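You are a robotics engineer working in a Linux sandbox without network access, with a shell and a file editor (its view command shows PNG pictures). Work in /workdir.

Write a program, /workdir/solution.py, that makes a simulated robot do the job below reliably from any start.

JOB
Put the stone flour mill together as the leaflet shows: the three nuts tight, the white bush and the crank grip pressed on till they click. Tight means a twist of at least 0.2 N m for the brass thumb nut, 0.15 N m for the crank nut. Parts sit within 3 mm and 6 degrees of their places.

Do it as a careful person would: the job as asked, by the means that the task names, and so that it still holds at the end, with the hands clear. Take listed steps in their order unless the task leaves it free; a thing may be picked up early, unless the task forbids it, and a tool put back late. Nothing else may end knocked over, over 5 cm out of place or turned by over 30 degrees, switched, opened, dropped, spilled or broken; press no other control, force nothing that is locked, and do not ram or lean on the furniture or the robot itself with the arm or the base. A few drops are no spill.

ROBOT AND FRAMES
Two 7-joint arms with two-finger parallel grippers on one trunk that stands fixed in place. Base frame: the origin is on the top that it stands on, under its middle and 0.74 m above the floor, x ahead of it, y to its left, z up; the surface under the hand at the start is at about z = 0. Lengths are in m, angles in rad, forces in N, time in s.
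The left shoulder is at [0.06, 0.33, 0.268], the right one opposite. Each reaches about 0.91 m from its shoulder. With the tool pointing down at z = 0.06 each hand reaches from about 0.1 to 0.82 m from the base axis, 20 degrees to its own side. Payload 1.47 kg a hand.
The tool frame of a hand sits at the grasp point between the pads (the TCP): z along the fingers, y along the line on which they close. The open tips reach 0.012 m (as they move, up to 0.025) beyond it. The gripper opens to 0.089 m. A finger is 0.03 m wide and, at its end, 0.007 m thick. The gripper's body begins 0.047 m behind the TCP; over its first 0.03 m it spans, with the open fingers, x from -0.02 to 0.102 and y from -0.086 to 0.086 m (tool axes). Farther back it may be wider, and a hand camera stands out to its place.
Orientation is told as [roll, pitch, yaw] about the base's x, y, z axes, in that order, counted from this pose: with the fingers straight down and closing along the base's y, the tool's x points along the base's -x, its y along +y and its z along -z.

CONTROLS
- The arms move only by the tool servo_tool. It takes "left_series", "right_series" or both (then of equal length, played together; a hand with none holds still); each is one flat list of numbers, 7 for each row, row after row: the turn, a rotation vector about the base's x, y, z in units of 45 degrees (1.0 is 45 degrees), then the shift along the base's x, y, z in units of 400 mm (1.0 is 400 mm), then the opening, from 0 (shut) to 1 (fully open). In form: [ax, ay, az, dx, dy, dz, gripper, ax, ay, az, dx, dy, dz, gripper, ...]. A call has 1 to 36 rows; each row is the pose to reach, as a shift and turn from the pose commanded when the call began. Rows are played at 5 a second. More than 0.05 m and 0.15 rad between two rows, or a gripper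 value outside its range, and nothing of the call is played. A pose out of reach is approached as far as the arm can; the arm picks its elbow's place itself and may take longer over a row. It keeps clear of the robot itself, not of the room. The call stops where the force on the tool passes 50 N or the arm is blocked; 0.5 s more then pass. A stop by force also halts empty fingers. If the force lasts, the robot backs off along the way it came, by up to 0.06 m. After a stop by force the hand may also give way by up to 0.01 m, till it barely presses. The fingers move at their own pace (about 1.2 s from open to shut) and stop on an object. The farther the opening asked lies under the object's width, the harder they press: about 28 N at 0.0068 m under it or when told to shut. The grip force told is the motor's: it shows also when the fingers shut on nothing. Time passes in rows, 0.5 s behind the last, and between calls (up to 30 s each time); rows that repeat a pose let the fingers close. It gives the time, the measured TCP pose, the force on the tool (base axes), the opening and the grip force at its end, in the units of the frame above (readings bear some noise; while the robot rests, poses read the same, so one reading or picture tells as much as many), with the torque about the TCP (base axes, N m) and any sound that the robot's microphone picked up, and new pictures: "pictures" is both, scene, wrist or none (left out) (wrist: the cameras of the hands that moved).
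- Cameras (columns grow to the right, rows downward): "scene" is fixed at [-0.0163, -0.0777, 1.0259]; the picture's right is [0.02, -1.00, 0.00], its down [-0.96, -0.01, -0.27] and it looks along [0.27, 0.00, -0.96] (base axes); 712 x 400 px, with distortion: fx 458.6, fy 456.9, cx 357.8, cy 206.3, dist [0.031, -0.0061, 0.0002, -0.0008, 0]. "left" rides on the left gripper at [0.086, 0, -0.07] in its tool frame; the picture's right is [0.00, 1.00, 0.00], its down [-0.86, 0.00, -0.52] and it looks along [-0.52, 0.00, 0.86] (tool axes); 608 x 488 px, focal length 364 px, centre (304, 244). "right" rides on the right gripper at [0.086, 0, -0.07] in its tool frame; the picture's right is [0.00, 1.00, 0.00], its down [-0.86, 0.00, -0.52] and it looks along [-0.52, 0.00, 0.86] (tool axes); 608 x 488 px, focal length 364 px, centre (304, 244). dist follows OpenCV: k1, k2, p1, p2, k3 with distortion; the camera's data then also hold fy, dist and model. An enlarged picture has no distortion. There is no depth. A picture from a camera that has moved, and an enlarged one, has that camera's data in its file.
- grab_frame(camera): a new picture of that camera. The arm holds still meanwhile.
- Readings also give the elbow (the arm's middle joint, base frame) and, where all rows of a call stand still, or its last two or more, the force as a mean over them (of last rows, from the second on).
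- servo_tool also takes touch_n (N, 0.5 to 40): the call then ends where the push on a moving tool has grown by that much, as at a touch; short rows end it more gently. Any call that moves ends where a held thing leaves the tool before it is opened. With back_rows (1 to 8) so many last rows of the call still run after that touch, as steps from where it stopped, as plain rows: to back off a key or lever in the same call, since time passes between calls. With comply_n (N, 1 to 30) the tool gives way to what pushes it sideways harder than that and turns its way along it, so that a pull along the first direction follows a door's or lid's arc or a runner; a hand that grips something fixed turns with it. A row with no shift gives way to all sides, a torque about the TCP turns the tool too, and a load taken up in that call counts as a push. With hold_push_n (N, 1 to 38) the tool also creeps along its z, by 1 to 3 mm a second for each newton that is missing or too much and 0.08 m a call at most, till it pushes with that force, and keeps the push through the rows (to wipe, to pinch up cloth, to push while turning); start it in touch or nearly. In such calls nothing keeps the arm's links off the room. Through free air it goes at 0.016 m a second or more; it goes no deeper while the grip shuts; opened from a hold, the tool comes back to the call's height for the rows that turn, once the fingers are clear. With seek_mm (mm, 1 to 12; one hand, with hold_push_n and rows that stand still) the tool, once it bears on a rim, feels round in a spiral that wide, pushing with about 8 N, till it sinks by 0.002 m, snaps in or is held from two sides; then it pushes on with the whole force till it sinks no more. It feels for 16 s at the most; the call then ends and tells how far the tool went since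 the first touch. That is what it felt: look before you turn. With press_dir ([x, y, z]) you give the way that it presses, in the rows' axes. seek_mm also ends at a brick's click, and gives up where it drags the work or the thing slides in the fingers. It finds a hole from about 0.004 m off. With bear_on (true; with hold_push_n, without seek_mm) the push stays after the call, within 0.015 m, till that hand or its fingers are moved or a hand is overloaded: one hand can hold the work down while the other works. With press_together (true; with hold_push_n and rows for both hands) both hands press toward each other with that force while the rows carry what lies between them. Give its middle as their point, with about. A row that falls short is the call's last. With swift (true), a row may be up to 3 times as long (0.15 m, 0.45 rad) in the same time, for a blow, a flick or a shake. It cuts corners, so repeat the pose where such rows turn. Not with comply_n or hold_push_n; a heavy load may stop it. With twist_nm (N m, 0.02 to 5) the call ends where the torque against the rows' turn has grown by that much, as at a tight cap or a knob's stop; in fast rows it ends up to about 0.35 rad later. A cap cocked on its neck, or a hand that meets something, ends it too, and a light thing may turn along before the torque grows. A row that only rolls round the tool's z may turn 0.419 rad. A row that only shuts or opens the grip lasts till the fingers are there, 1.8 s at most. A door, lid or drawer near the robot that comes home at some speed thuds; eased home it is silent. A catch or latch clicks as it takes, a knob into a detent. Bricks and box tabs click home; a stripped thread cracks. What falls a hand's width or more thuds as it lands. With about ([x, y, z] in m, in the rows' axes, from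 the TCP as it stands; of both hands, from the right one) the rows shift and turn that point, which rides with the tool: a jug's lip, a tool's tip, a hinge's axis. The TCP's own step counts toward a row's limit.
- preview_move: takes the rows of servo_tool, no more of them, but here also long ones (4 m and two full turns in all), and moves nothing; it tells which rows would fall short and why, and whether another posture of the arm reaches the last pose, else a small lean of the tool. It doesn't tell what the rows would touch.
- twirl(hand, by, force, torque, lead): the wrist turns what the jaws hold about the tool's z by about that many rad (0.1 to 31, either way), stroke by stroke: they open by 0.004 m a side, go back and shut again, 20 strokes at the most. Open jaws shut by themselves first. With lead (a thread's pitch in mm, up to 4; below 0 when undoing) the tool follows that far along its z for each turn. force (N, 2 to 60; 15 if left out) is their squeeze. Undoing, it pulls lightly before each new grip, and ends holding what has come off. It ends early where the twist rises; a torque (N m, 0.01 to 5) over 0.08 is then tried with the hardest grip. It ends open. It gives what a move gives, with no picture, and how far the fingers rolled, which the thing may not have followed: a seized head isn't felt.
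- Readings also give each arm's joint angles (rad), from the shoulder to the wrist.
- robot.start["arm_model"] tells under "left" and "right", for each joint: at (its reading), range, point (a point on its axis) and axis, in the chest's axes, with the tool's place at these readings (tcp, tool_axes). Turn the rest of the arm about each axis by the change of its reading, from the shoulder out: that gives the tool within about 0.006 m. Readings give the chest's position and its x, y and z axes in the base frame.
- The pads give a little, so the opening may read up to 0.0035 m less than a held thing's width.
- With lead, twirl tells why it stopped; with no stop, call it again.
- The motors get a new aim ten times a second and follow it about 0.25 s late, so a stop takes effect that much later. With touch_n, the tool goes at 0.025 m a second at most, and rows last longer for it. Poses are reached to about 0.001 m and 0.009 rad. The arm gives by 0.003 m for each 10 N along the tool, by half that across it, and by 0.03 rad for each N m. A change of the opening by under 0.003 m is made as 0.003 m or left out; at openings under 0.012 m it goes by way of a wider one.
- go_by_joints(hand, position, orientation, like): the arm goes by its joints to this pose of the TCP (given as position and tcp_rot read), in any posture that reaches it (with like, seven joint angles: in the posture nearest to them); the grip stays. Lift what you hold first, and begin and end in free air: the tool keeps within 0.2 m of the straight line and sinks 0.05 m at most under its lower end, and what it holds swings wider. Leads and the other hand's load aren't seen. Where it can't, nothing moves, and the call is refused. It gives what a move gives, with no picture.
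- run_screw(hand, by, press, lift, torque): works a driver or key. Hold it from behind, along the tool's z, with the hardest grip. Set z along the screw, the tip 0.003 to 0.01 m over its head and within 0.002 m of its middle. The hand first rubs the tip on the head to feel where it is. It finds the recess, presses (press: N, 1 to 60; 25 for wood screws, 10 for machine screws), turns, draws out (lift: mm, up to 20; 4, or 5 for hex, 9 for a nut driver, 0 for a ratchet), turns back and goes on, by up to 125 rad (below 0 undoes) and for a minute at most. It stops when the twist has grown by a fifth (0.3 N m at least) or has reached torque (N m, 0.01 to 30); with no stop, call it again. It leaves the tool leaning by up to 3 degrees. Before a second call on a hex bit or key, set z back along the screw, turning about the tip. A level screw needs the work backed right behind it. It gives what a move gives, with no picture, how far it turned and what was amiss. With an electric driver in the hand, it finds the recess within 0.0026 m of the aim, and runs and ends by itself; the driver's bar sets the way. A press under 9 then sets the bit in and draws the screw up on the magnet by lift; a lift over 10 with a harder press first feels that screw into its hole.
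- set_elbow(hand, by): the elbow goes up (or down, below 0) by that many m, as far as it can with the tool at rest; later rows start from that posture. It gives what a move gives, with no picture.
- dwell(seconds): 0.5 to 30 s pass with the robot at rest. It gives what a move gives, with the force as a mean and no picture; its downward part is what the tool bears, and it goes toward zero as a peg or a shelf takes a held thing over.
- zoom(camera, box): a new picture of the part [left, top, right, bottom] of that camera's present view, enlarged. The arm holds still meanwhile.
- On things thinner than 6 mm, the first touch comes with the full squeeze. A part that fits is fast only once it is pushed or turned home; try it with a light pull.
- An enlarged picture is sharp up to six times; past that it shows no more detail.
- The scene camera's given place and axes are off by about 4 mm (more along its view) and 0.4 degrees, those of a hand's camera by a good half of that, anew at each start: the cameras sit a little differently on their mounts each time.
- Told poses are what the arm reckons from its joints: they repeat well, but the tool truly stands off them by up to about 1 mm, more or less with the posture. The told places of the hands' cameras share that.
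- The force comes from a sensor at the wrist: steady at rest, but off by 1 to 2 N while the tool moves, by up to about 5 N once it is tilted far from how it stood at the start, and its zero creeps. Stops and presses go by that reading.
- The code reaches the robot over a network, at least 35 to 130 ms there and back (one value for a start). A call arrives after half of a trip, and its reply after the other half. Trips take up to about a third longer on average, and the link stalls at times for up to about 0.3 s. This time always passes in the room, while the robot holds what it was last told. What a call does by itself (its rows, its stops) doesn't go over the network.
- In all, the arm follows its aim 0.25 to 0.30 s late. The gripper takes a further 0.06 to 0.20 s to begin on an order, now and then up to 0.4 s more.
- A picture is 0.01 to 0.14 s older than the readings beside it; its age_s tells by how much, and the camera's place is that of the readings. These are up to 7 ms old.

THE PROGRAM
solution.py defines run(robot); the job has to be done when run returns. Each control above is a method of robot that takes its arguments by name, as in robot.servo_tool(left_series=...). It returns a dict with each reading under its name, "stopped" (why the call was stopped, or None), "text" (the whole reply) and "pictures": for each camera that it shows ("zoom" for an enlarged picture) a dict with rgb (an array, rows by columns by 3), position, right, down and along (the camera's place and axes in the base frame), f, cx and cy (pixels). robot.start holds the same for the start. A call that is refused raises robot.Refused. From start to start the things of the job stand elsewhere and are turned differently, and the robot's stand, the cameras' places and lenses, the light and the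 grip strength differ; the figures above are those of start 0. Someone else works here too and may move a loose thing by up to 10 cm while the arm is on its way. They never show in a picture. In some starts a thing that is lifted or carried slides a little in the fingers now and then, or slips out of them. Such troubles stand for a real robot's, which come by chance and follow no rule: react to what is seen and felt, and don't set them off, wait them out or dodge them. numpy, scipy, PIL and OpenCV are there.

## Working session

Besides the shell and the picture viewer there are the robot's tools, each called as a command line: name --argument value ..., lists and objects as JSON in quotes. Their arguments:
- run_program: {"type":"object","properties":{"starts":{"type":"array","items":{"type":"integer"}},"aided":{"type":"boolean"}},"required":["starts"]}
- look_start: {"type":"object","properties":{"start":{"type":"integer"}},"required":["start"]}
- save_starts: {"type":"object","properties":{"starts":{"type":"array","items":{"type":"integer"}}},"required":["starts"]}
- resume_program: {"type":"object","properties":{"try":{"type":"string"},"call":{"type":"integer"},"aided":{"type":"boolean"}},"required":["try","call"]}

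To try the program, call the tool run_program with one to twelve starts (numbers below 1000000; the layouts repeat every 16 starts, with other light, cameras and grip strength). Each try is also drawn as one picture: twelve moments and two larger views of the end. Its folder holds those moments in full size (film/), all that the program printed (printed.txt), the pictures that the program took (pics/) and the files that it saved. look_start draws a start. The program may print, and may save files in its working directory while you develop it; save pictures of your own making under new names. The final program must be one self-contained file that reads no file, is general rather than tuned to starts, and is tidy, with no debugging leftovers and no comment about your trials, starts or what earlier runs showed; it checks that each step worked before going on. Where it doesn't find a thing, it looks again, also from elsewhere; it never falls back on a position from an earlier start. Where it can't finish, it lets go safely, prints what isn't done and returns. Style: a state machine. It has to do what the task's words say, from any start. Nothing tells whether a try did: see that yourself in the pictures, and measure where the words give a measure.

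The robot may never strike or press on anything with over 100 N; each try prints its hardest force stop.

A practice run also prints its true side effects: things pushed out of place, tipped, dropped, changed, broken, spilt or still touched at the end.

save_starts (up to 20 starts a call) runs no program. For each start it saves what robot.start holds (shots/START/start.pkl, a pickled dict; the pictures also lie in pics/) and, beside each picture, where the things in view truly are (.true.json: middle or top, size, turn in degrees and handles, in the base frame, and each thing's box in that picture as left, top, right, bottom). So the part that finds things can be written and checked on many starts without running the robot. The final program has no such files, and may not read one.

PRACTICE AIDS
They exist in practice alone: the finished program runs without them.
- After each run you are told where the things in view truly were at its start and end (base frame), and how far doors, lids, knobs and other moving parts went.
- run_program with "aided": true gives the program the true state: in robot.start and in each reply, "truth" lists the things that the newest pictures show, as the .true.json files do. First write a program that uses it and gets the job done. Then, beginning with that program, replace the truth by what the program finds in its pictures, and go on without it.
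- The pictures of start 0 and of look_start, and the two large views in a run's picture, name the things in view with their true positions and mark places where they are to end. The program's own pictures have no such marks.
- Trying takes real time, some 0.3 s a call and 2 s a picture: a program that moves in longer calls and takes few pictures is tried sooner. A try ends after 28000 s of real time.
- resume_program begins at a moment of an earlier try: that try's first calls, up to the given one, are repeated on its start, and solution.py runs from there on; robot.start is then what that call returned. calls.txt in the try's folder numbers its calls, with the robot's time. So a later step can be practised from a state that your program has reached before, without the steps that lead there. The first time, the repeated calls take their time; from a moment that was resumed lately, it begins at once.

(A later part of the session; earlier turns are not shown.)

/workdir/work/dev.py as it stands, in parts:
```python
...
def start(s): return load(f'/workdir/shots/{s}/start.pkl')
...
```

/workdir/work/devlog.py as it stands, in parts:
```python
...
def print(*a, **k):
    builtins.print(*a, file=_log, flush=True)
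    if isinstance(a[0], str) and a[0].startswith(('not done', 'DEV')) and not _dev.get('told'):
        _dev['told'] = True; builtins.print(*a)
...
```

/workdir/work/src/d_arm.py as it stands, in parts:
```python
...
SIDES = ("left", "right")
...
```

```bash
cd /workdir/work; cat x_base.py | head -30; grep -n "preview" *.py | head; grep -n "CLUTTER_TOP" src/*.py | head -3; python3 - <<'E'
from dev import *
m = start(0)['arm_model']
for s in SIDES:
    print(s, np.array(m[s]['point']).round(3).tolist(), np.array(m[s]['axis']).round(2).tolist())
E
cat src/f_find.py
```

```text
def run(robot):
    robot = Counted(robot)
    job = restored(robot); room = job.room; base = room.base; arm = job.arms[1]
    job.step = LEAFLET[0]; job.take_over(arm)
    def M(): return np.array(arm.reply[arm.side + '_moment'])
    def take(hold, heading):
        arm.set_opening(hold.opening)
        tool = base.pose @ grasp_pose(hold.spot, hold, heading)
        job.travel(arm, hover_over(tool, base)); job.sight(arm, base, 12 * MM)
        job.descend(arm, base.pose @ grasp_pose(hold.spot, hold, heading), hold.opening)
        arm.set_opening(0.0); arm.play([arm.aim] * 2)
        print('took', arm.width / MM, arm.reply[arm.side + '_gripper_force'], arm.force)
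        return arm.aim
    def look(tag, p0, t0):
        guess = arm.tool @ t0.inverse @ p0
        view = arm.close_view(base.corners, 20 * MM)
        fit = fit_model(BASE.solids, guess, [view], Freedom((12 * MM, 12 * MM, 0), (5 * MM, 5 * MM, 0, 0, 0, 0.1), [(0, 0, t) for t in np.radians(np.arange(-24, 25, 3))]))
        print(tag, 'tool moved', (arm.tool.p - t0.p) / MM, '%.1f' % math.degrees(wrap(arm.tool.yaw - t0.yaw)), 'base moved', (fit.pose.p - p0.p) / MM, '%.1f' % math.degrees(wrap(fit.pose.yaw - p0.yaw)), 'F', arm.force, 'M', M(), 'w %.1f' % (arm.width / MM), arm.reply['stopped'])
        base.pose = fit.pose
    def step(tag, goal, n):
        p0, t0 = base.pose, arm.tool
        arm.servo(line(arm.aim, goal, np.linalg.norm(goal.p - arm.aim.p) / n + 1e-6, goal.angle_to(arm.aim) / n + 1e-3))
        arm.aim = arm.tool if arm.reply['stopped'] else goal
        look(tag, p0, t0)
    spindle = Hold(7.8, 55)
    a = take(spindle, 0.0)
    for i in range(1, 14):
        arm.servo([a.raised(i * MM)]); arm.aim = arm.tool if arm.reply['stopped'] else a.raised(i * MM)
        print('lift', i, 'z %.1f' % ((arm.tool.p[2] - a.p[2]) / MM), 'F', arm.force, arm.reply['stopped'])
    arm.move(a, 2 * MM, touch_n=20)
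devlog.py:45:            if odd and name not in ('zoom', 'preview_move', 'grab_frame'): print('    !! call', _dev['calls'], name, str(odd)[:330])
src/f_find.py:5:CLUTTER_TOP = 0.27
src/f_find.py:262:    for z in np.arange(4 * MM, CLUTTER_TOP, 0.02):
src/h_job.py:11:UNKNOWN_TABLE = [column(0.1, 0, 0.15, half=(0.15, 1)), column(0.55, 0, CLUTTER_TOP, half=(0.3, 1)),
left [[0.06, 0.33, 0.0], [0.06, 0.33, 0.0], [-0.021, 0.413, 0.269], [0.019, 0.386, 0.29], [0.305, 0.183, 0.299], [0.305, 0.183, 0.299], [0.367, 0.138, 0.202]] [[0.0, 0.0, -1.0], [0.72, 0.7, 0.0], [0.28, -0.28, -0.92], [0.58, 0.81, -0.08], [-0.79, 0.58, 0.19], [0.59, 0.8, 0.0], [-0.0, 0.0, 1.0]]
right [[0.06, -0.33, 0.0], [0.06, -0.33, 0.0], [0.046, -0.43, 0.275], [0.09, -0.404, 0.287], [0.377, -0.202, 0.271], [0.377, -0.202, 0.271], [0.436, -0.154, 0.174]] [[0.0, 0.0, 1.0], [-0.99, 0.14, 0.0], [-0.05, -0.34, 0.94], [-0.55, 0.8, 0.26], [0.76, 0.6, -0.26], [-0.62, 0.78, 0.0], [-0.0, -0.0, -1.0]]


# ---------------------------------------------------------------- finding things on the table

CLUTTER_TOP = 0.27


def tones(view):
    """A picture's lightness and hue on a log scale, and where it is even."""
    tone = cv2.GaussianBlur(np.log(view.rgb.astype(np.float32) + 20), (0, 0), 0.9)
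    light = tone.mean(axis=2)
    slope = np.hypot(*(cv2.Sobel(light, -1, *d, scale=1 / 8) for d in ((1, 0), (0, 1))))
    return light, tone - light[..., None], slope < 0.012 + 2.2 * np.percentile(slope[::4, ::4], 30)


def patches(mask):
    """The connected patches of a mask, as labels and the size of each."""
    _, labels, stats, _ = cv2.connectedComponentsWithStats(mask.astype(np.uint8), connectivity=4)
    return labels, stats[:, cv2.CC_STAT_AREA] * (np.arange(len(stats)) > 0)


def table_grey(views):
    """The table's lightness and hue as one camera shows them: those of the largest even, grey patch."""
    greys = []
    for light, hue, even in map(tones, views):
        labels, sizes = patches(even & (light > 4.2) & (np.abs(hue).max(axis=2) < 0.16))
        patch = labels == sizes.argmax()
        greys.append([np.median(light[patch]), *np.median(hue[patch], axis=0)])
    return np.median(greys, axis=0)


class Shot:
    """A wide view of the table: where it shows bare table, and all colours as they differ from the table's.
    The robot's own links, given as points, are never taken for table."""

    def __init__(self, view, grey, links=()):
        light, hue, even = tones(view)
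        light, hue = light - grey[0], hue - grey[1:].astype(np.float32)
        plain = (even & (np.linalg.norm(hue, axis=2) < 0.025) & (light > -0.7) & (light < 0.35)).astype(np.uint8)
        for point in links:
            if view.grain(point) > 0.05 / view.f:
                cv2.circle(plain, np.round(view.project(point)).astype(int).tolist(), int(0.07 / view.grain(point)), 0, -1)
        grain = view.pose.p[2] / view.f
        gap = cv2.getStructuringElement(cv2.MORPH_ELLIPSE, (1 + 2 * round(5 * MM / grain),) * 2)
        labels, sizes = patches(cv2.morphologyEx(plain, cv2.MORPH_OPEN, gap))
        self.view, self.bare = view, (sizes * grain ** 2 > 0.004)[labels].astype(np.uint8)
        light -= np.median(light[self.bare > 0]) if self.bare.any() else 0.0
        self.colours = np.dstack([light, hue[..., 0], hue[..., 2]]).astype(np.float16)

    def colour_of(self, thing):
        pixels = self.view.project(thing.corners)
        low, high = np.maximum(pixels.min(0), 0), np.minimum(pixels.max(0), self.view.size - 1)
        grid = np.stack(np.meshgrid(*np.linspace(low, high, 22).T), -1).reshape(-1, 2)
        on_it = hidden(self.view.on_level(grid, -MM), self.view.pose.p, [(thing.kind.solids, thing.pose)])
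        columns, rows = np.round(grid[on_it] if on_it.any() else grid).astype(int).T
        return np.median(self.colours[rows, columns].astype(float), axis=0)

    def sight_of(self, thing):
        """The share of a part that is in the picture and clear of the fingers."""
        points, view = np.vstack([thing.corners, (thing.corners + thing.middle) / 2]), self.view
        return np.mean(view.shows(view.project(points), 0) & ~hidden(points, view.pose.p, view.bodies))

    def sees_through(self, thing):
        pixel = self.view.project(thing.middle)
        return bool(self.view.shows(pixel) and self.bare[int(pixel[1]), int(pixel[0])])

    def confirm(self, agreed):
        """Keeps only the bare patches that other pictures bear out in good part."""
        labels, sizes = patches(self.bare)
        self.bare &= (np.bincount(labels.ravel(), agreed.ravel()) > 0.25 * sizes)[labels]

    def forget(self, thing):
        """Counts a part, with the shadow round it, as bare table, unless something else hides it."""
        near, round_it = np.zeros((2, *self.bare.shape), np.uint8)
        for outline in outlines(thing.kind, thing.pose, self.view.project):
            for mask, width in ((near, 0.018), (round_it, 0.05)):
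                cv2.fillPoly(mask, [outline], 1)
                cv2.polylines(mask, [outline], True, 1, max(1, int(width / max(self.view.grain(thing.pose.p), 1e-4))))
        if 3 * np.sum(self.bare[round_it > near]) > np.sum(round_it > near):
            self.bare |= near


def outlines(kind, pose, project):
    """Polygons that together cover a part in a picture or on a map."""
    for solid in kind.solids:
        if not isinstance(solid, Wire):
            pixels = np.round(project(pose(solid_points(solid)))).astype(np.int32)
            is_plate = isinstance(solid, Prism) and solid.high[2] < 0.01 and abs(pose.R[2, 2]) > 0.9
            yield from np.split(pixels, 2) if is_plate else [cv2.convexHull(pixels)]


class Chart:
    """A grid over the table; rows run along y and columns along x."""

    def __init__(self, cell):
        self.cell, self.low = cell, np.array([-0.04, -0.84])
        self.size = [round(0.88 / cell), round(1.68 / cell)]

    def place(self, columns, rows):
        return self.low[0] + self.cell * columns, self.low[1] + self.cell * rows

    def warp(self, view, z):
        """The mapping from a picture to the grid, laid at this height."""
        pixels = (view.size * np.array([(0.3, 0.3), (0.7, 0.3), (0.7, 0.7), (0.3, 0.7)])).astype(np.float32)
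        cells = (view.on_level(pixels, z)[:, :2] - self.low) / self.cell
        return cv2.getPerspectiveTransform(pixels, cells.astype(np.float32))

    def empty(self, shots, z):
        """How many pictures see through each cell, at this height, to bare table."""
        return sum(cv2.warpPerspective(shot.bare, self.warp(shot.view, z), self.size, flags=cv2.INTER_NEAREST)
                   for shot in shots)


def guises(kind, fallen):
    """How a part may be met on the table: as it is laid out or, if it has fallen, any way up."""
    on_side, upside_down = turned((0.0, math.pi / 2 - 0.048 * (kind is GRIP), 0.0)), turned((0.0, math.pi, 0.0))
    attitudes = [np.eye(3)] if fallen or kind not in (GRIP, SHAFT) else []
    if kind is GRIP or (fallen and kind is not BASE and kind.height > 0.3 * (kind.high - kind.low)[1]):
        attitudes.append(on_side)
    if fallen and kind in (DRAWER, RUNNER, NUT, HOPPER, LID, BUSH, CRANK_NUT, GRIP):
        attitudes.append(upside_down)
    return [Thing(kind, resting(kind, R)) for R in attitudes] + [Thing(HOLDER, Pose())] * (kind is SHAFT)


def candidates(guise, shots, chart):
    """The places where an island in the bare table has about the outline of a part, the likeliest first."""
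    kind, body = guise.kind, max(guise.kind.solids, key=lambda solid: np.prod(solid.high - solid.low))
    filled = np.float32(chart.empty(shots, 0.7 * guise.pose(solid_points(body))[:, 2].max()) == 0)
    half = int((extent(kind.solids)[1] + 0.016) / chart.cell)
    poses = [guise.pose.spun(yaw, 0 * UP) for yaw in np.arange(0, guise.period - 0.01, TURN / 24)]
    poses = poses if guise.period > SIXTH else [guise.pose]
    score, which = np.zeros_like(filled), np.zeros(filled.shape, np.uint8)
    for number, pose in enumerate(poses):
        shape = np.zeros((2 * half + 1,) * 2, np.uint8)
        for outline in outlines(kind, pose, lambda points: points[:, :2] / chart.cell + half):
            cv2.fillPoly(shape, [outline], 1)
        outside = cv2.distanceTransform(1 - shape, cv2.DIST_L2, 3) * chart.cell
        core, rim = outside <= 2.5 * MM, (outside > 6 * MM) & (outside < 14 * MM)
        match = cv2.filter2D(filled, -1, (core / core.sum() - rim / rim.sum()).astype(np.float32))
        which[match > score], score = number, np.maximum(score, match)
    while score.max() > 0.3:
        _, peak, _, (column, row) = cv2.minMaxLoc(score)
        cv2.circle(score, (column, row), int(0.016 / chart.cell), 0.0, -1)
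        yield peak, Thing(kind, poses[which[row, column]].shifted((*chart.place(column, row), 0)))


def likeness(thing, shots):
    """Sets a candidate's place right, and tells how well the nearest pictures bear out its edges and colour."""
    kind = thing.kind
    shots = sorted((shot for shot in shots if shot.sight_of(thing) > 0.4),
                   key=lambda shot: np.linalg.norm(thing.middle - shot.view.pose.p) - shot.sight_of(thing))[:4]

    def off_colour():
        misses = [np.linalg.norm((shot.colour_of(thing) - kind.colour) / kind.shades) for shot in shots]
        return np.percentile(misses, 25) if shots else math.inf

    if off_colour() > 4:
        return 0.0
    turns = np.radians(range(-12, 13, 3) if thing.period > SIXTH else (0,))
    spread = (5 * MM, 5 * MM, 0, 0, 0, 0.1 * (len(turns) > 1))
    freedom = Freedom((9 * MM, 9 * MM, 0), spread, [(0, 0, turn) for turn in turns])
    views = [shot.view.cut(thing.corners, 0.02) for shot in shots]
    poses = [search_pose(kind.solids, thing.pose, view, freedom, (), view.grain(thing.pose.p)) for view in views]
    middles = np.array([pose(kind.middle) for pose in poses])
    scatter = np.linalg.norm(middles - np.median(middles, axis=0), axis=1)
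    fit = fit_model(kind.solids, poses[scatter.argmin()], views, Freedom((0, 0, 0), spread))
    thing.pose = fit.pose
    return fit.share - 0.15 * max(off_colour() - 1, 0) - 0.02 * np.median(scatter) / MM - 0.15 / len(views)


def overlap(a, b):
    points = [np.vstack([thing.pose(part_points(thing.kind)), thing.middle * (1, 1, 0)]) for thing in (a, b)]
    return min(clearance(points[0], b.columns), clearance(points[1], a.columns)) < -4 * MM


def proposals(kind, known, fallen, shots):
    """Candidates for a part, each with a score, leaving out what stands where known things do."""
    for guise in guises(kind, fallen):
        fresh = ((outline, thing) for outline, thing in candidates(guise, shots, Chart(2 * MM))
                 if not any(overlap(thing, other) for other in known))
        for outline, thing in itertools.islice(fresh, int(8 + 0.2 / extent(kind.solids)[1])):
            yield likeness(thing, shots) + 0.5 * outline - 0.1 * (thing.pose.lean > 3), thing


def find_parts(wanted, known, room, shots, least):
    """Shares the likely places out among the wanted parts. The kit's parts lie together, so what lies far from
    the rest counts for less, and so does a place where a close look did not find the part."""
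    found = sorted(((score, kind, thing) for kind in dict.fromkeys(wanted)
                    for score, thing in proposals(kind, known, room.upset, shots) if score > least),
                   key=lambda entry: -entry[0])
    if not found:
        return []
    centre = np.median([thing.middle for thing in known or [entry[2] for entry in found[:12]]], axis=0)
    places, worth, choices = [], np.zeros((len(wanted), len(found))), {}
    for score, kind, thing in found:
        score -= max(apart(thing.middle, centre) - 0.45, 0) + least
        score -= 0.15 * sum(other.kind is kind and apart(other.middle, thing.middle) < 0.012 for other in room.doubts)
        place = next((i for i, other in enumerate(places) if overlap(thing, other)), len(places))
        places += [thing] * (place == len(places))
        for row in (row for row, other in enumerate(wanted) if other is kind and score > worth[row, place]):
            worth[row, place], choices[row, place] = score, thing
    return [choices[pair] for pair in zip(*linear_sum_assignment(worth, maximize=True)) if pair in choices]


def lettered_way(base, shots):
    """The base's pose or its half turn, whichever has the bright lettering over the drawer's opening."""
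    strip = level(np.mgrid[-40:41:2, -41:-28:2].reshape(2, -1).T, 47) * MM

    def brightness(pose):
        return sum(np.mean(sampled(shot.view.rgb, shot.view.project(pose(strip))))
                   for shot in shots if shot.sight_of(base) > 0.9)

    return max((base.pose, base.pose.spun(math.pi)), key=brightness)


def camera_tilts(albums, things):
    """For each camera's album of shots, the small turn about the finger tips that makes them all agree on where
    the parts are. The parts are moved to those places."""
    tips, sightings = MOUNT.inverse((0, 0, tip_length(OPEN))), []
    freedom = Freedom((5 * MM, 5 * MM, 0), (5 * MM, 5 * MM, 0, 0, 0, 0))
    for (camera, album), (number, thing) in itertools.product(enumerate(albums), enumerate(things)):
        for view in (shot.view for shot in album if shot.sight_of(thing) == 1):
            fit = fit_model(thing.kind.solids, thing.pose, [view.cut(thing.corners, 0.012)], freedom)
            if fit.share > 0.5:
                sightings.append((camera, number, view.pose, view.pose.inverse(fit.pose(thing.kind.middle))))

    def unpack(values):
        turns, shifts = values[:6].reshape(2, 3) * 0.002, level(values[6:].reshape(-1, 2), 0) * 0.01
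        return [Pose(tips - turned(turn) @ tips, turned(turn)) for turn in turns], shifts

    def misses(values):
        tilts, shifts = unpack(values)
        middles = [thing.middle + shift for thing, shift in zip(things, shifts)]
        rays = [unit((pose @ tilts[camera]).inverse(middles[number])) - unit(seen)
                for camera, number, pose, seen in sightings]
        return np.concatenate([0.5 * values, np.ravel(rays) / 0.001])

    tilts, shifts = unpack(least_squares(misses, np.zeros(6 + 2 * len(things)), loss="soft_l1", ftol=1e-4).x)
    for thing, shift in zip(things, shifts):
        thing.pose = thing.pose.shifted(shift)
    return tilts


def map_room(room, shots):
    """Notes the bare table, and everything else that the pictures can't see through as columns of clutter."""
    chart = Chart(8 * MM)
    agreed = np.uint8(chart.empty(shots, 0.0) > 1)
    for shot in shots:
        shot.confirm(cv2.warpPerspective(agreed, chart.warp(shot.view, 0.0), shot.view.size.tolist(),
                                         flags=cv2.INTER_NEAREST | cv2.WARP_INVERSE_MAP))
        for thing in room.things:
            shot.forget(thing)
    labels, sizes = patches(chart.empty(shots, 0.0) > 0)
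    x, y = chart.place(*np.meshgrid(*map(np.arange, chart.size)))
    cells = np.stack([x, y, 0 * x], axis=-1)
    room.floor = cells[::2, ::2][((labels == sizes.argmax()) & (x > 0.1))[::2, ::2]]
    known = [*room.holder, *(piece for thing in room.things for piece in thing.columns)] or TRUNK
    standing = np.array([gaps(row, known)[0].min(axis=1) > 0.012 for row in cells]) & (x > 0.06)
    heights = np.zeros_like(x)
    for foot in (np.zeros(2), *(arm.shoulder for arm in room.arms)):
        standing &= np.hypot(x - foot[0], y - foot[1]) > 0.11
    for z in np.arange(4 * MM, CLUTTER_TOP, 0.02):
        standing &= chart.empty(shots, z) == 0
        heights[standing] = z + 0.02
    room.clutter = [column(room.floor[:, 0].max() + 0.11, 0, 1, half=(0.1, 1))]
    for i, strip in enumerate(heights.T):
        for top, run in itertools.groupby(enumerate(strip), key=lambda cell: cell[1]):
            rows = [row for row, _ in run]
            if top:
                half = np.array([1, len(rows)]) * chart.cell / 2
                room.clutter.append(column(*chart.place(i, np.mean(rows)), top, half=tuple(half)))
```

```bash
cd /workdir/work; ls; wc -l src/*.py; cat build.py; cat src/a_geometry.py
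```

```text
a.txt
b.txt
build.py
bundle.py
cache
d1.txt
d2.txt
dev.py
devlog.py
dry.py
e1.py
e2.py
e3.py
e4.py
e5.py
e6.py
e7.py
ed.py
exp10.py
exp6.py
exp9.py
explib.py
fake.py
leaf_a.png
leaf_b.png
leaf_c.png
lg
ls.py
m.png
m1.png
old
ortho.py
run11.py
run12.py
run9.py
sm.py
src
st.py
sv.py
t1.py
t10.py
t11.py
t12.py
t13.py
t14.py
t15.py
t16.py
t2.py
t20.py
t21.py
t22.py
t23.py
t24.py
t25.py
t3.py
t4.py
t5.py
t6.py
t7.py
t8.py
t9.py
why.py
x_base.py
   276 src/a_geometry.py
   193 src/b_vision.py
   174 src/c_parts.py
   285 src/d_arm.py
   268 src/e_room.py
   271 src/f_find.py
   331 src/g_plan.py
   552 src/h_job.py
     4 src/z_run.py
  2354 total
#!/usr/bin/env python3
"""build.py [extra files...] -> /workdir/solution.py"""
import sys, glob, os
here = os.path.dirname(os.path.abspath(__file__))
text = ''.join(open(f).read() for f in sorted(glob.glob(here + '/src/*.py')))
for f in sys.argv[1:]:
    text += '\n\n' + open(os.path.join(here, f)).read()
open('/workdir/solution.py', 'w').write(text)
print(len(text.splitlines()), 'lines')
"""Assembles the stone flour mill as its leaflet shows.

The hand cameras survey the table, a wire model of each part is fitted to close
pictures before it is picked and again before it is fitted, and every fit is felt
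and looked at before the state machine goes on to the leaflet's next step.
"""
import collections
import enum
import functools
import itertools
import math
from dataclasses import dataclass, field

import cv2
import numpy as np
from scipy.optimize import least_squares, linear_sum_assignment
from scipy.spatial.transform import Rotation

cv2.setNumThreads(1)
MM = 0.001
TURN = 2 * math.pi
UP = np.array([0.0, 0.0, 1.0])


# ---------------------------------------------------------------- geometry

def wrap(angle, period=TURN):
    """The angle brought into one period around zero."""
    return (angle + period / 2) % period - period / 2


def turned(vector):
    return Rotation.from_rotvec(vector).as_matrix()


def turn_of(matrix):
    return Rotation.from_matrix(matrix).as_rotvec()


def about_z(angle):
    c, s = math.cos(angle), math.sin(angle)
    return np.array([[c, -s, 0.0], [s, c, 0.0], [0.0, 0.0, 1.0]])


def unit(vectors):
    return vectors / np.maximum(np.linalg.norm(vectors, axis=-1, keepdims=True), 1e-12)


def cross(a, b):
    return np.array([a[1] * b[2] - a[2] * b[1], a[2] * b[0] - a[0] * b[2], a[0] * b[1] - a[1] * b[0]])


def angle_about(axis, a, b):
    """The turn about an axis that takes one direction across it to another."""
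    return math.atan2(cross(a, b) @ axis, a @ b)


def apart(a, b):
    """The distance between two points as seen from above."""
    return math.hypot(a[0] - b[0], a[1] - b[1])


class Pose:
    """A rigid placement; `a @ b` chains two, and calling one maps points."""

    def __init__(self, p=(0.0, 0.0, 0.0), R=None):
        self.p = np.array(p, float)
        self.R = np.eye(3) if R is None else np.array(R, float)

    def __matmul__(self, other):
        return Pose(self(other.p), self.R @ other.R)

    def __call__(self, points):
        return np.asarray(points) @ self.R.T + self.p

    @property
    def inverse(self):
        return Pose(-self.R.T @ self.p, self.R.T)

    @property
    def yaw(self):
        """The heading, taken from the y axis."""
        return math.atan2(-self.R[0, 1], self.R[1, 1])

    @property
    def lean(self):
        """The angle between the z axis and straight up."""
        return math.acos(np.clip(self.R[2, 2], -1, 1))

    def shifted(self, by):
        return Pose(self.p + by, self.R)

    def raised(self, by):
        return Pose(self.p + by * UP, self.R)

    def advanced(self, by):
        return Pose(self.p + by * self.R[:, 2], self.R)

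    def angle_to(self, other):
        return math.acos(min(max((np.sum(self.R * other.R) - 1) / 2, -1), 1))

    def spun(self, angle, around=None):
        """Turned about the vertical through a point (its own origin if none is given)."""
        around = self.p if around is None else around
        return Pose(around + about_z(angle) @ (self.p - around), about_z(angle) @ self.R)


def flat(x, y, z=0.0, yaw=0.0):
    return Pose((x, y, z), about_z(yaw))


def drawn_out(pose, by):
    return pose.shifted(-by * pose.R[:, 1])


# ---------------------------------------------------------------- solids (sizes in mm)

def arc(radius, start=0.0, end=360.0, at=(0.0, 0.0), count=None):
    count = count or max(3, round(abs(end - start) / 7.5) + 1)
    angles = np.radians(np.linspace(start, end, count))
    return np.column_stack([at[0] + radius * np.cos(angles), at[1] + radius * np.sin(angles)])


def hexagon(across_flats):
    return arc(across_flats / math.sqrt(3), 30, 390, count=7)


def rectangle(x0, x1, y0, y1, corner=0.0):
    if not corner:
        return np.array([(x1, y1), (x0, y1), (x0, y0), (x1, y0)], float)
    centres = [(x1 - corner, y1 - corner), (x0 + corner, y1 - corner),
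               (x0 + corner, y0 + corner), (x1 - corner, y0 + corner)]
    return np.vstack([arc(corner, 90 * i, 90 * i + 90, c, 5) for i, c in enumerate(centres)])


def along(points, step, closed=True):
    """Evenly spaced points and directions on a polyline."""
    points = np.vstack([points, points[:1]]) if closed else np.asarray(points)
    legs = np.diff(points, axis=0)
    ends = np.concatenate([[0.0], np.cumsum(np.linalg.norm(legs, axis=1))])
    count = max(1, round(ends[-1] / step))
    marks = (np.arange(count) + 0.5) * ends[-1] / count
    leg = np.clip(np.searchsorted(ends, marks) - 1, 0, len(legs) - 1)
    ways = unit(legs[leg])
    return points[leg] + ways * (marks - ends[leg])[:, None], ways


def level(loop, z):
    return np.column_stack([loop, np.full(len(loop), z)])


class Stencil:
    """Tells which points of a plane lie well within an outline that may have holes."""
    CELL = 0.15 * MM

    def __init__(self, loops):
        self.low = loops[0].min(0) - 3 * self.CELL
        size = np.ceil((loops[0].max(0) - self.low) / self.CELL).astype(int) + 4
        image = np.zeros(size[::-1], np.uint8)
        for i, loop in enumerate(loops):
            corners = np.round(((loop - self.low) / self.CELL - 0.5) * 16).astype(np.int32)
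            cv2.fillPoly(image, [corners], int(i == 0), shift=4)
        self.image = cv2.erode(image, np.ones((3, 3), np.uint8)).astype(bool)

    def holds(self, a, b):
        rows, columns = self.image.shape
        i = np.clip((b - self.low[1]) / self.CELL, 0, rows - 1).astype(np.int32)
        j = np.clip((a - self.low[0]) / self.CELL, 0, columns - 1).astype(np.int32)
        return self.image[i, j]


class Lathe:
    """A solid of revolution: a closed profile of (radius, height), anticlockwise."""

    def __init__(self, profile, at=(0.0, 0.0)):
        self.profile = np.array(profile, float) * MM
        self.at = np.array([at[0], at[1], 0.0]) * MM
        section = self.profile.copy()
        section[section[:, 0] == 0, 0] = -MM
        self.stencil = Stencil([section])
        radius = self.profile[:, 0].max()
        self.low = self.at + (-radius, -radius, self.profile[:, 1].min())
        self.high = self.at + (radius, radius, self.profile[:, 1].max())

    def holds(self, points):
        q = points - self.at
        return self.stencil.holds(np.hypot(q[..., 0], q[..., 1]), q[..., 2])

    def edges(self, eye, step):
        eye = eye - self.at
        bearing, distance = math.atan2(eye[1], eye[0]), math.hypot(eye[0], eye[1])
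        for (r0, z0), (r1, z1) in zip(self.profile, np.roll(self.profile, -1, axis=0)):
            if r0 > 0:
                angles = np.linspace(0, TURN, max(12, round(TURN * r0 / step)), endpoint=False)
                c, s = np.cos(angles), np.sin(angles)
                yield self.at + level(np.column_stack([c, s]) * r0, z0), level(np.column_stack([-s, c]), 0.0)
            if r0 > 0 and z1 - z0 > 2 * MM:
                grazing = (r0 + (r1 - r0) / (z1 - z0) * (eye[2] - z0)) / max(distance, 1e-9)
                for side in (-1, 1) if abs(grazing) < 1 else ():
                    angle = bearing + side * math.acos(grazing)
                    c, s = math.cos(angle), math.sin(angle)
                    yield along(self.at + [(r0 * c, r0 * s, z0), (r1 * c, r1 * s, z1)], step, False)


class Prism:
    """An outline with holes, drawn out between two heights."""

    def __init__(self, loops, z0, z1):
        self.loops = [np.array(loop, float) * MM for loop in loops]
        self.stencil = Stencil(self.loops)
        self.low = np.append(self.loops[0].min(0), z0 * MM)
        self.high = np.append(self.loops[0].max(0), z1 * MM)

    def holds(self, points):
        between = (points[..., 2] > self.low[2] + 0.1 * MM) & (points[..., 2] < self.high[2] - 0.1 * MM)
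        return between & self.stencil.holds(points[..., 0], points[..., 1])

    def edges(self, eye, step):
        for loop in self.loops:
            yield along(level(loop, self.low[2]), step)
            yield along(level(loop, self.high[2]), step)
            if len(loop) <= 7:
                for x, y in loop[:6]:
                    yield along(np.array([(x, y, self.low[2]), (x, y, self.high[2])]), step, False)


class Wire:
    """A line on a surface, with no body of its own."""

    def __init__(self, points, closed=True):
        self.points, self.closed = np.array(points, float) * MM, closed
        self.low, self.high = self.points.min(0), self.points.max(0)

    def holds(self, points):
        return np.zeros(points.shape[:-1], bool)

    def edges(self, eye, step):
        yield along(self.points, step, self.closed)


class Box:
    """A plain body that hides and obstructs, but has no edges to fit."""

    def __init__(self, x0, x1, y0, y1, z0, z1):
        self.low, self.high = np.sort(np.array([(x0, y0, z0), (x1, y1, z1)], float) * MM, axis=0)

    def holds(self, points):
        return np.ones(points.shape[:-1], bool)


def block(x0, x1, y0, y1, z0, z1):
    return Prism([rectangle(x0, x1, y0, y1)], z0, z1)


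def tube(inner, outer, z0, z1, bevel=0.0, at=(0.0, 0.0)):
    """A tube or rod whose top is bevelled on the outside."""
    top = [(outer, z1 - bevel), (outer - bevel, z1)] if bevel else [(outer, z1)]
    return Lathe([(inner, z0), (outer, z0), *top, (inner, z1)], at)


def hidden(points, eye, bodies):
    """Which points are out of an eye's sight behind bodies, each a (solids, pose) pair."""
    out = np.zeros(len(points), bool)
    for solids, pose in bodies:
        local = pose.inverse(points)
        ways = unit(pose.inverse(eye) - local)
        slope = 1 / np.where(np.abs(ways) < 1e-9, 1e-9, ways)
        for solid in solids:
            a, b = (solid.low - local) * slope, (solid.high - local) * slope
            enter, leave = np.maximum(np.minimum(a, b).max(1), 0.3 * MM), np.maximum(a, b).min(1)
            i = np.flatnonzero((leave > enter) & ~out)
            if len(i):
                share = np.linspace(0, 1, 40) ** 1.4
                depth = enter[i, None] + (leave - enter)[i, None] * share
                out[i] = solid.holds(local[i, None] + depth[..., None] * ways[i, None]).any(1)
    return out
```

```bash
cd /workdir/work; cat src/b_vision.py
```

```text
# ---------------------------------------------------------------- fitting models to pictures

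class View:
    """A picture with its camera, and the bodies that ride in front of that camera."""

    def __init__(self, picture, pose, bodies=()):
        self.pose = pose
        self.rgb = np.ascontiguousarray(picture["rgb"], np.uint8)
        self.f = float(picture["f"])
        self.centre = np.array([picture["cx"], picture["cy"]], float) - 0.5
        self.size = np.array(self.rgb.shape[1::-1])
        self.bodies = list(bodies)

    def project(self, points):
        q = (np.asarray(points) - self.pose.p) @ self.pose.R
        return q[..., :2] * (self.f / np.maximum(q[..., 2:], 1e-3)) + self.centre

    def rays(self, pixels):
        q = (np.asarray(pixels, float) - self.centre) / self.f
        return np.concatenate([q, np.ones_like(q[..., :1])], -1) @ self.pose.R.T

    def on_level(self, pixels, z):
        rays = self.rays(pixels)
        return self.pose.p + rays * ((z - self.pose.p[2]) / np.minimum(rays[..., 2:], -1e-6))

    def shows(self, pixels, margin=3):
        return np.all((pixels >= margin) & (pixels < self.size - 1 - margin), axis=-1)

    def cut(self, points, margin):
        """The part of the picture round some points."""
        pixels, pad = self.project(points), margin / abs(self.grain(np.mean(points, axis=0)))
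        low = np.clip(pixels.min(0) - pad, 0, self.size - 16).astype(int)
        high = np.clip(pixels.max(0) + pad, low + 16, self.size).astype(int)
        cx, cy = self.centre + 0.5 - low
        return View({"rgb": self.rgb[low[1]:high[1], low[0]:high[0]], "f": self.f, "cx": cx, "cy": cy},
                    self.pose, self.bodies)

    def grain(self, point):
        """The width of a pixel at a point."""
        return float((point - self.pose.p) @ self.pose.R[:, 2]) / self.f


def sampled(image, pixels):
    grid = np.asarray(pixels, np.float32)
    values = cv2.remap(image, grid.reshape(len(grid), -1, 2), None, cv2.INTER_LINEAR,
                       borderMode=cv2.BORDER_REPLICATE)
    return values.reshape(grid.shape[:-1] + image.shape[2:])


class Edges:
    """How sharply a picture changes across any line, with soft shading taken out."""

    def __init__(self, rgb, blur):
        tone = np.log(rgb.astype(np.float32) + 40)
        band = cv2.GaussianBlur(tone, (0, 0), blur) - cv2.GaussianBlur(tone, (0, 0), 3 * blur)
        self.gx, self.gy = (cv2.Sobel(band, -1, *d, scale=blur / 8) for d in ((1, 0), (0, 1)))
        noise = float(np.median(np.linalg.norm(self.gx[::4, ::4], axis=-1)))
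        self.faint = max(3.5 * noise, 0.008)

    def across(self, pixels, normals):
        change = sampled(self.gx, pixels) * normals[..., :1] + sampled(self.gy, pixels) * normals[..., 1:]
        return np.linalg.norm(change, axis=-1) / self.faint

    def fan(self, count):
        """The clearness (0 to 1) of edges at every pixel, for so many directions of the normal."""
        xx, yy, xy = (np.einsum("ijk,ijk->ij", a, b) / self.faint ** 2
                      for a, b in ((self.gx, self.gx), (self.gy, self.gy), (self.gx, self.gy)))
        layers = []
        for angle in np.arange(count) * math.pi / count:
            c, s = math.cos(angle), math.sin(angle)
            across = c * c * xx + s * s * yy + 2 * c * s * xy
            strength = np.sqrt(np.maximum(2 * across - xx - yy, 0))
            layers.append(strength / (strength + 2.0))
        return np.array(layers, np.float32)


@dataclass
class Freedom:
    """How far a pose may be off: shifts and turns along three axes, to search and to trust."""
    search: tuple
    spread: tuple
    turns: tuple = ((0.0, 0.0, 0.0),)
    axes: np.ndarray = field(default_factory=lambda: np.eye(3))


@dataclass
class Fit:
    pose: Pose
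    share: float
    count: int


def contour(solids, pose, view, step, bodies=()):
    """The model's edge points in sight: their places, pixels and normals in the picture."""
    pieces = [piece for solid in solids for piece in solid.edges(pose.inverse(view.pose.p), step)]
    points = pose(np.vstack([piece[0] for piece in pieces]))
    ways = np.vstack([piece[1] for piece in pieces]) @ pose.R.T
    pixels = view.project(points)
    runs = view.project(points + 0.1 * MM * ways) - pixels
    keep = view.shows(pixels) & (np.linalg.norm(runs, axis=1) > 0.02 * MM / view.grain(pose.p))
    keep[keep] = ~hidden(points[keep], view.pose.p, [(solids, pose), *bodies, *view.bodies])
    return points[keep], pixels[keep], unit(runs[keep])[:, ::-1] * (1, -1)


def flow(view, points, directions):
    """How the pixels of points move per metre along directions."""
    still = view.project(points)
    return np.stack([(view.project(points + 1e-5 * d) - still) / 1e-5 for d in directions], axis=-1)


def extent(solids):
    low, high = np.min([s.low for s in solids], 0), np.max([s.high for s in solids], 0)
    return (low + high) / 2, float(np.linalg.norm(high - low)) / 2


def search_pose(solids, pose, view, freedom, bodies, cell):
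    """The pose, out of a grid of shifts and the given turns, that the picture's edges bear out best."""
    middle, radius = extent(solids)
    shrink = min(1.0, view.grain(pose(middle)) / (0.7 * cell))
    size = np.maximum(np.round(view.size * shrink).astype(int), 8)
    fan = Edges(cv2.resize(view.rgb, tuple(size), interpolation=cv2.INTER_AREA), 1.0).fan(8)
    ranges = [np.arange(-round(r / cell), round(r / cell) + 1) * cell for r in freedom.search]
    shifts = np.stack(np.meshgrid(*ranges), -1).reshape(-1, 3)
    best = (-1.0, pose)
    for turn in freedom.turns:
        R = turned(freedom.axes @ turn) @ pose.R
        trial = Pose(pose(middle) - R @ middle, R)
        points, pixels, normals = contour(solids, trial, view, max(radius / 14, MM), bodies)
        if len(points) < 12:
            continue
        layer = np.round(np.arctan2(normals[:, 1], normals[:, 0]) * 8 / math.pi).astype(int) % 8
        moves = flow(view, points, freedom.axes.T)
        for chunk in np.array_split(shifts, len(shifts) // 800 + 1):
            at = ((pixels[..., None] + moves @ chunk.T + 0.5) * (size / view.size)[:, None]).astype(np.int32)
            rows, columns = np.clip(at[:, 1], 0, size[1] - 1), np.clip(at[:, 0], 0, size[0] - 1)
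            scores = fan[layer[:, None], rows, columns].mean(0)
            if scores.max() > best[0]:
                best = (scores.max(), trial.shifted(freedom.axes @ chunk[scores.argmax()]))
    return best[1]


def nearest_edges(edges, pixels, normals, reach):
    """For each point, the offset (pixels) to the likeliest edge across it, and that edge's clearness."""
    offsets = np.arange(-math.ceil(reach) - 1, math.ceil(reach) + 1.1, 0.5)
    strength = edges.across(pixels[:, None] + offsets[:, None] * normals[:, None], normals[:, None])
    before, here, after = strength[:, :-2], strength[:, 1:-1], strength[:, 2:]
    peaks = (here >= before) & (here > after)
    worth = peaks * here / (here + 2.0) * np.exp(-(offsets[1:-1] / reach) ** 2)
    i, j = np.arange(len(pixels)), worth.argmax(1)
    bend = np.minimum(before[i, j] - 2 * here[i, j] + after[i, j], -1e-6)
    fine = np.clip(0.5 * (before[i, j] - after[i, j]) / bend, -0.5, 0.5)
    return offsets[j + 1] + 0.5 * fine, peaks[i, j] * here[i, j] ** 2 / (here[i, j] ** 2 + 1)


def fit_model(solids, pose, views, freedom, bodies=(), pivot=None):
    """Fits a model's edges to pictures, from a guess that may be off by the given freedom."""
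    middle, radius = extent(solids)
    pivot = middle if pivot is None else pivot
    if any(freedom.search) or len(freedom.turns) > 1:
        pose = search_pose(solids, pose, views[0], freedom, bodies, max(0.5 * MM, views[0].grain(pose.p)))
    guess = pose
    spread = np.maximum(np.array(freedom.spread, float), 1e-7)
    maps = [Edges(view.rgb, float(np.clip(0.1 * MM / view.grain(pose(middle)), 0.8, 1.4))) for view in views]
    share, count = 0.0, 0
    for reach in (0.8 * MM, 0.6 * MM, 0.4 * MM, 0.3 * MM, 0.25 * MM, 0.25 * MM):
        rows, misses, weights, hits = [], [], [], []
        for view, edges in zip(views, maps):
            points, pixels, normals = contour(solids, pose, view, max(radius / 35, 0.4 * MM), bodies)
            if len(points) < 12:
                continue
            grain = view.grain(pose(middle))
            span = max(reach / grain, 1.5)
            offsets, clearness = nearest_edges(edges, pixels, normals, span)
            levers = points - pose(pivot)
            motions = [*freedom.axes.T, *(np.cross(axis, levers) for axis in freedom.axes.T)]
            rows.append(np.einsum("nk,nkj->nj", normals, flow(view, points, motions)))
            misses.append(offsets)
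            scatter = max(0.5, 0.04 * MM / grain) * math.sqrt(max(len(points) / 40, 1))
            weights.append(clearness / (1 + (2.5 * offsets / span) ** 2) / scatter ** 2)
            hits.append((clearness > 0.5) & (np.abs(offsets) < 0.7 * span))
        if not rows:
            return Fit(guess, 0.0, 0)
        J, miss, weight, hit = map(np.concatenate, (rows, misses, weights, hits))
        off = np.concatenate([pose(pivot) - guess(pivot), turn_of(pose.R @ guess.R.T)])
        off = (off.reshape(2, 3) @ freedom.axes).ravel()
        step = np.linalg.solve(J.T @ (J * weight[:, None]) + np.diag(spread ** -2),
                               J.T @ (weight * miss) - off / spread ** 2)
        R = turned(freedom.axes @ step[3:]) @ pose.R
        pose = Pose(pose(pivot) + freedom.axes @ step[:3] - R @ pivot, R)
        share, count = float(hit.mean()), len(hit)
    return Fit(pose, share, count)
```

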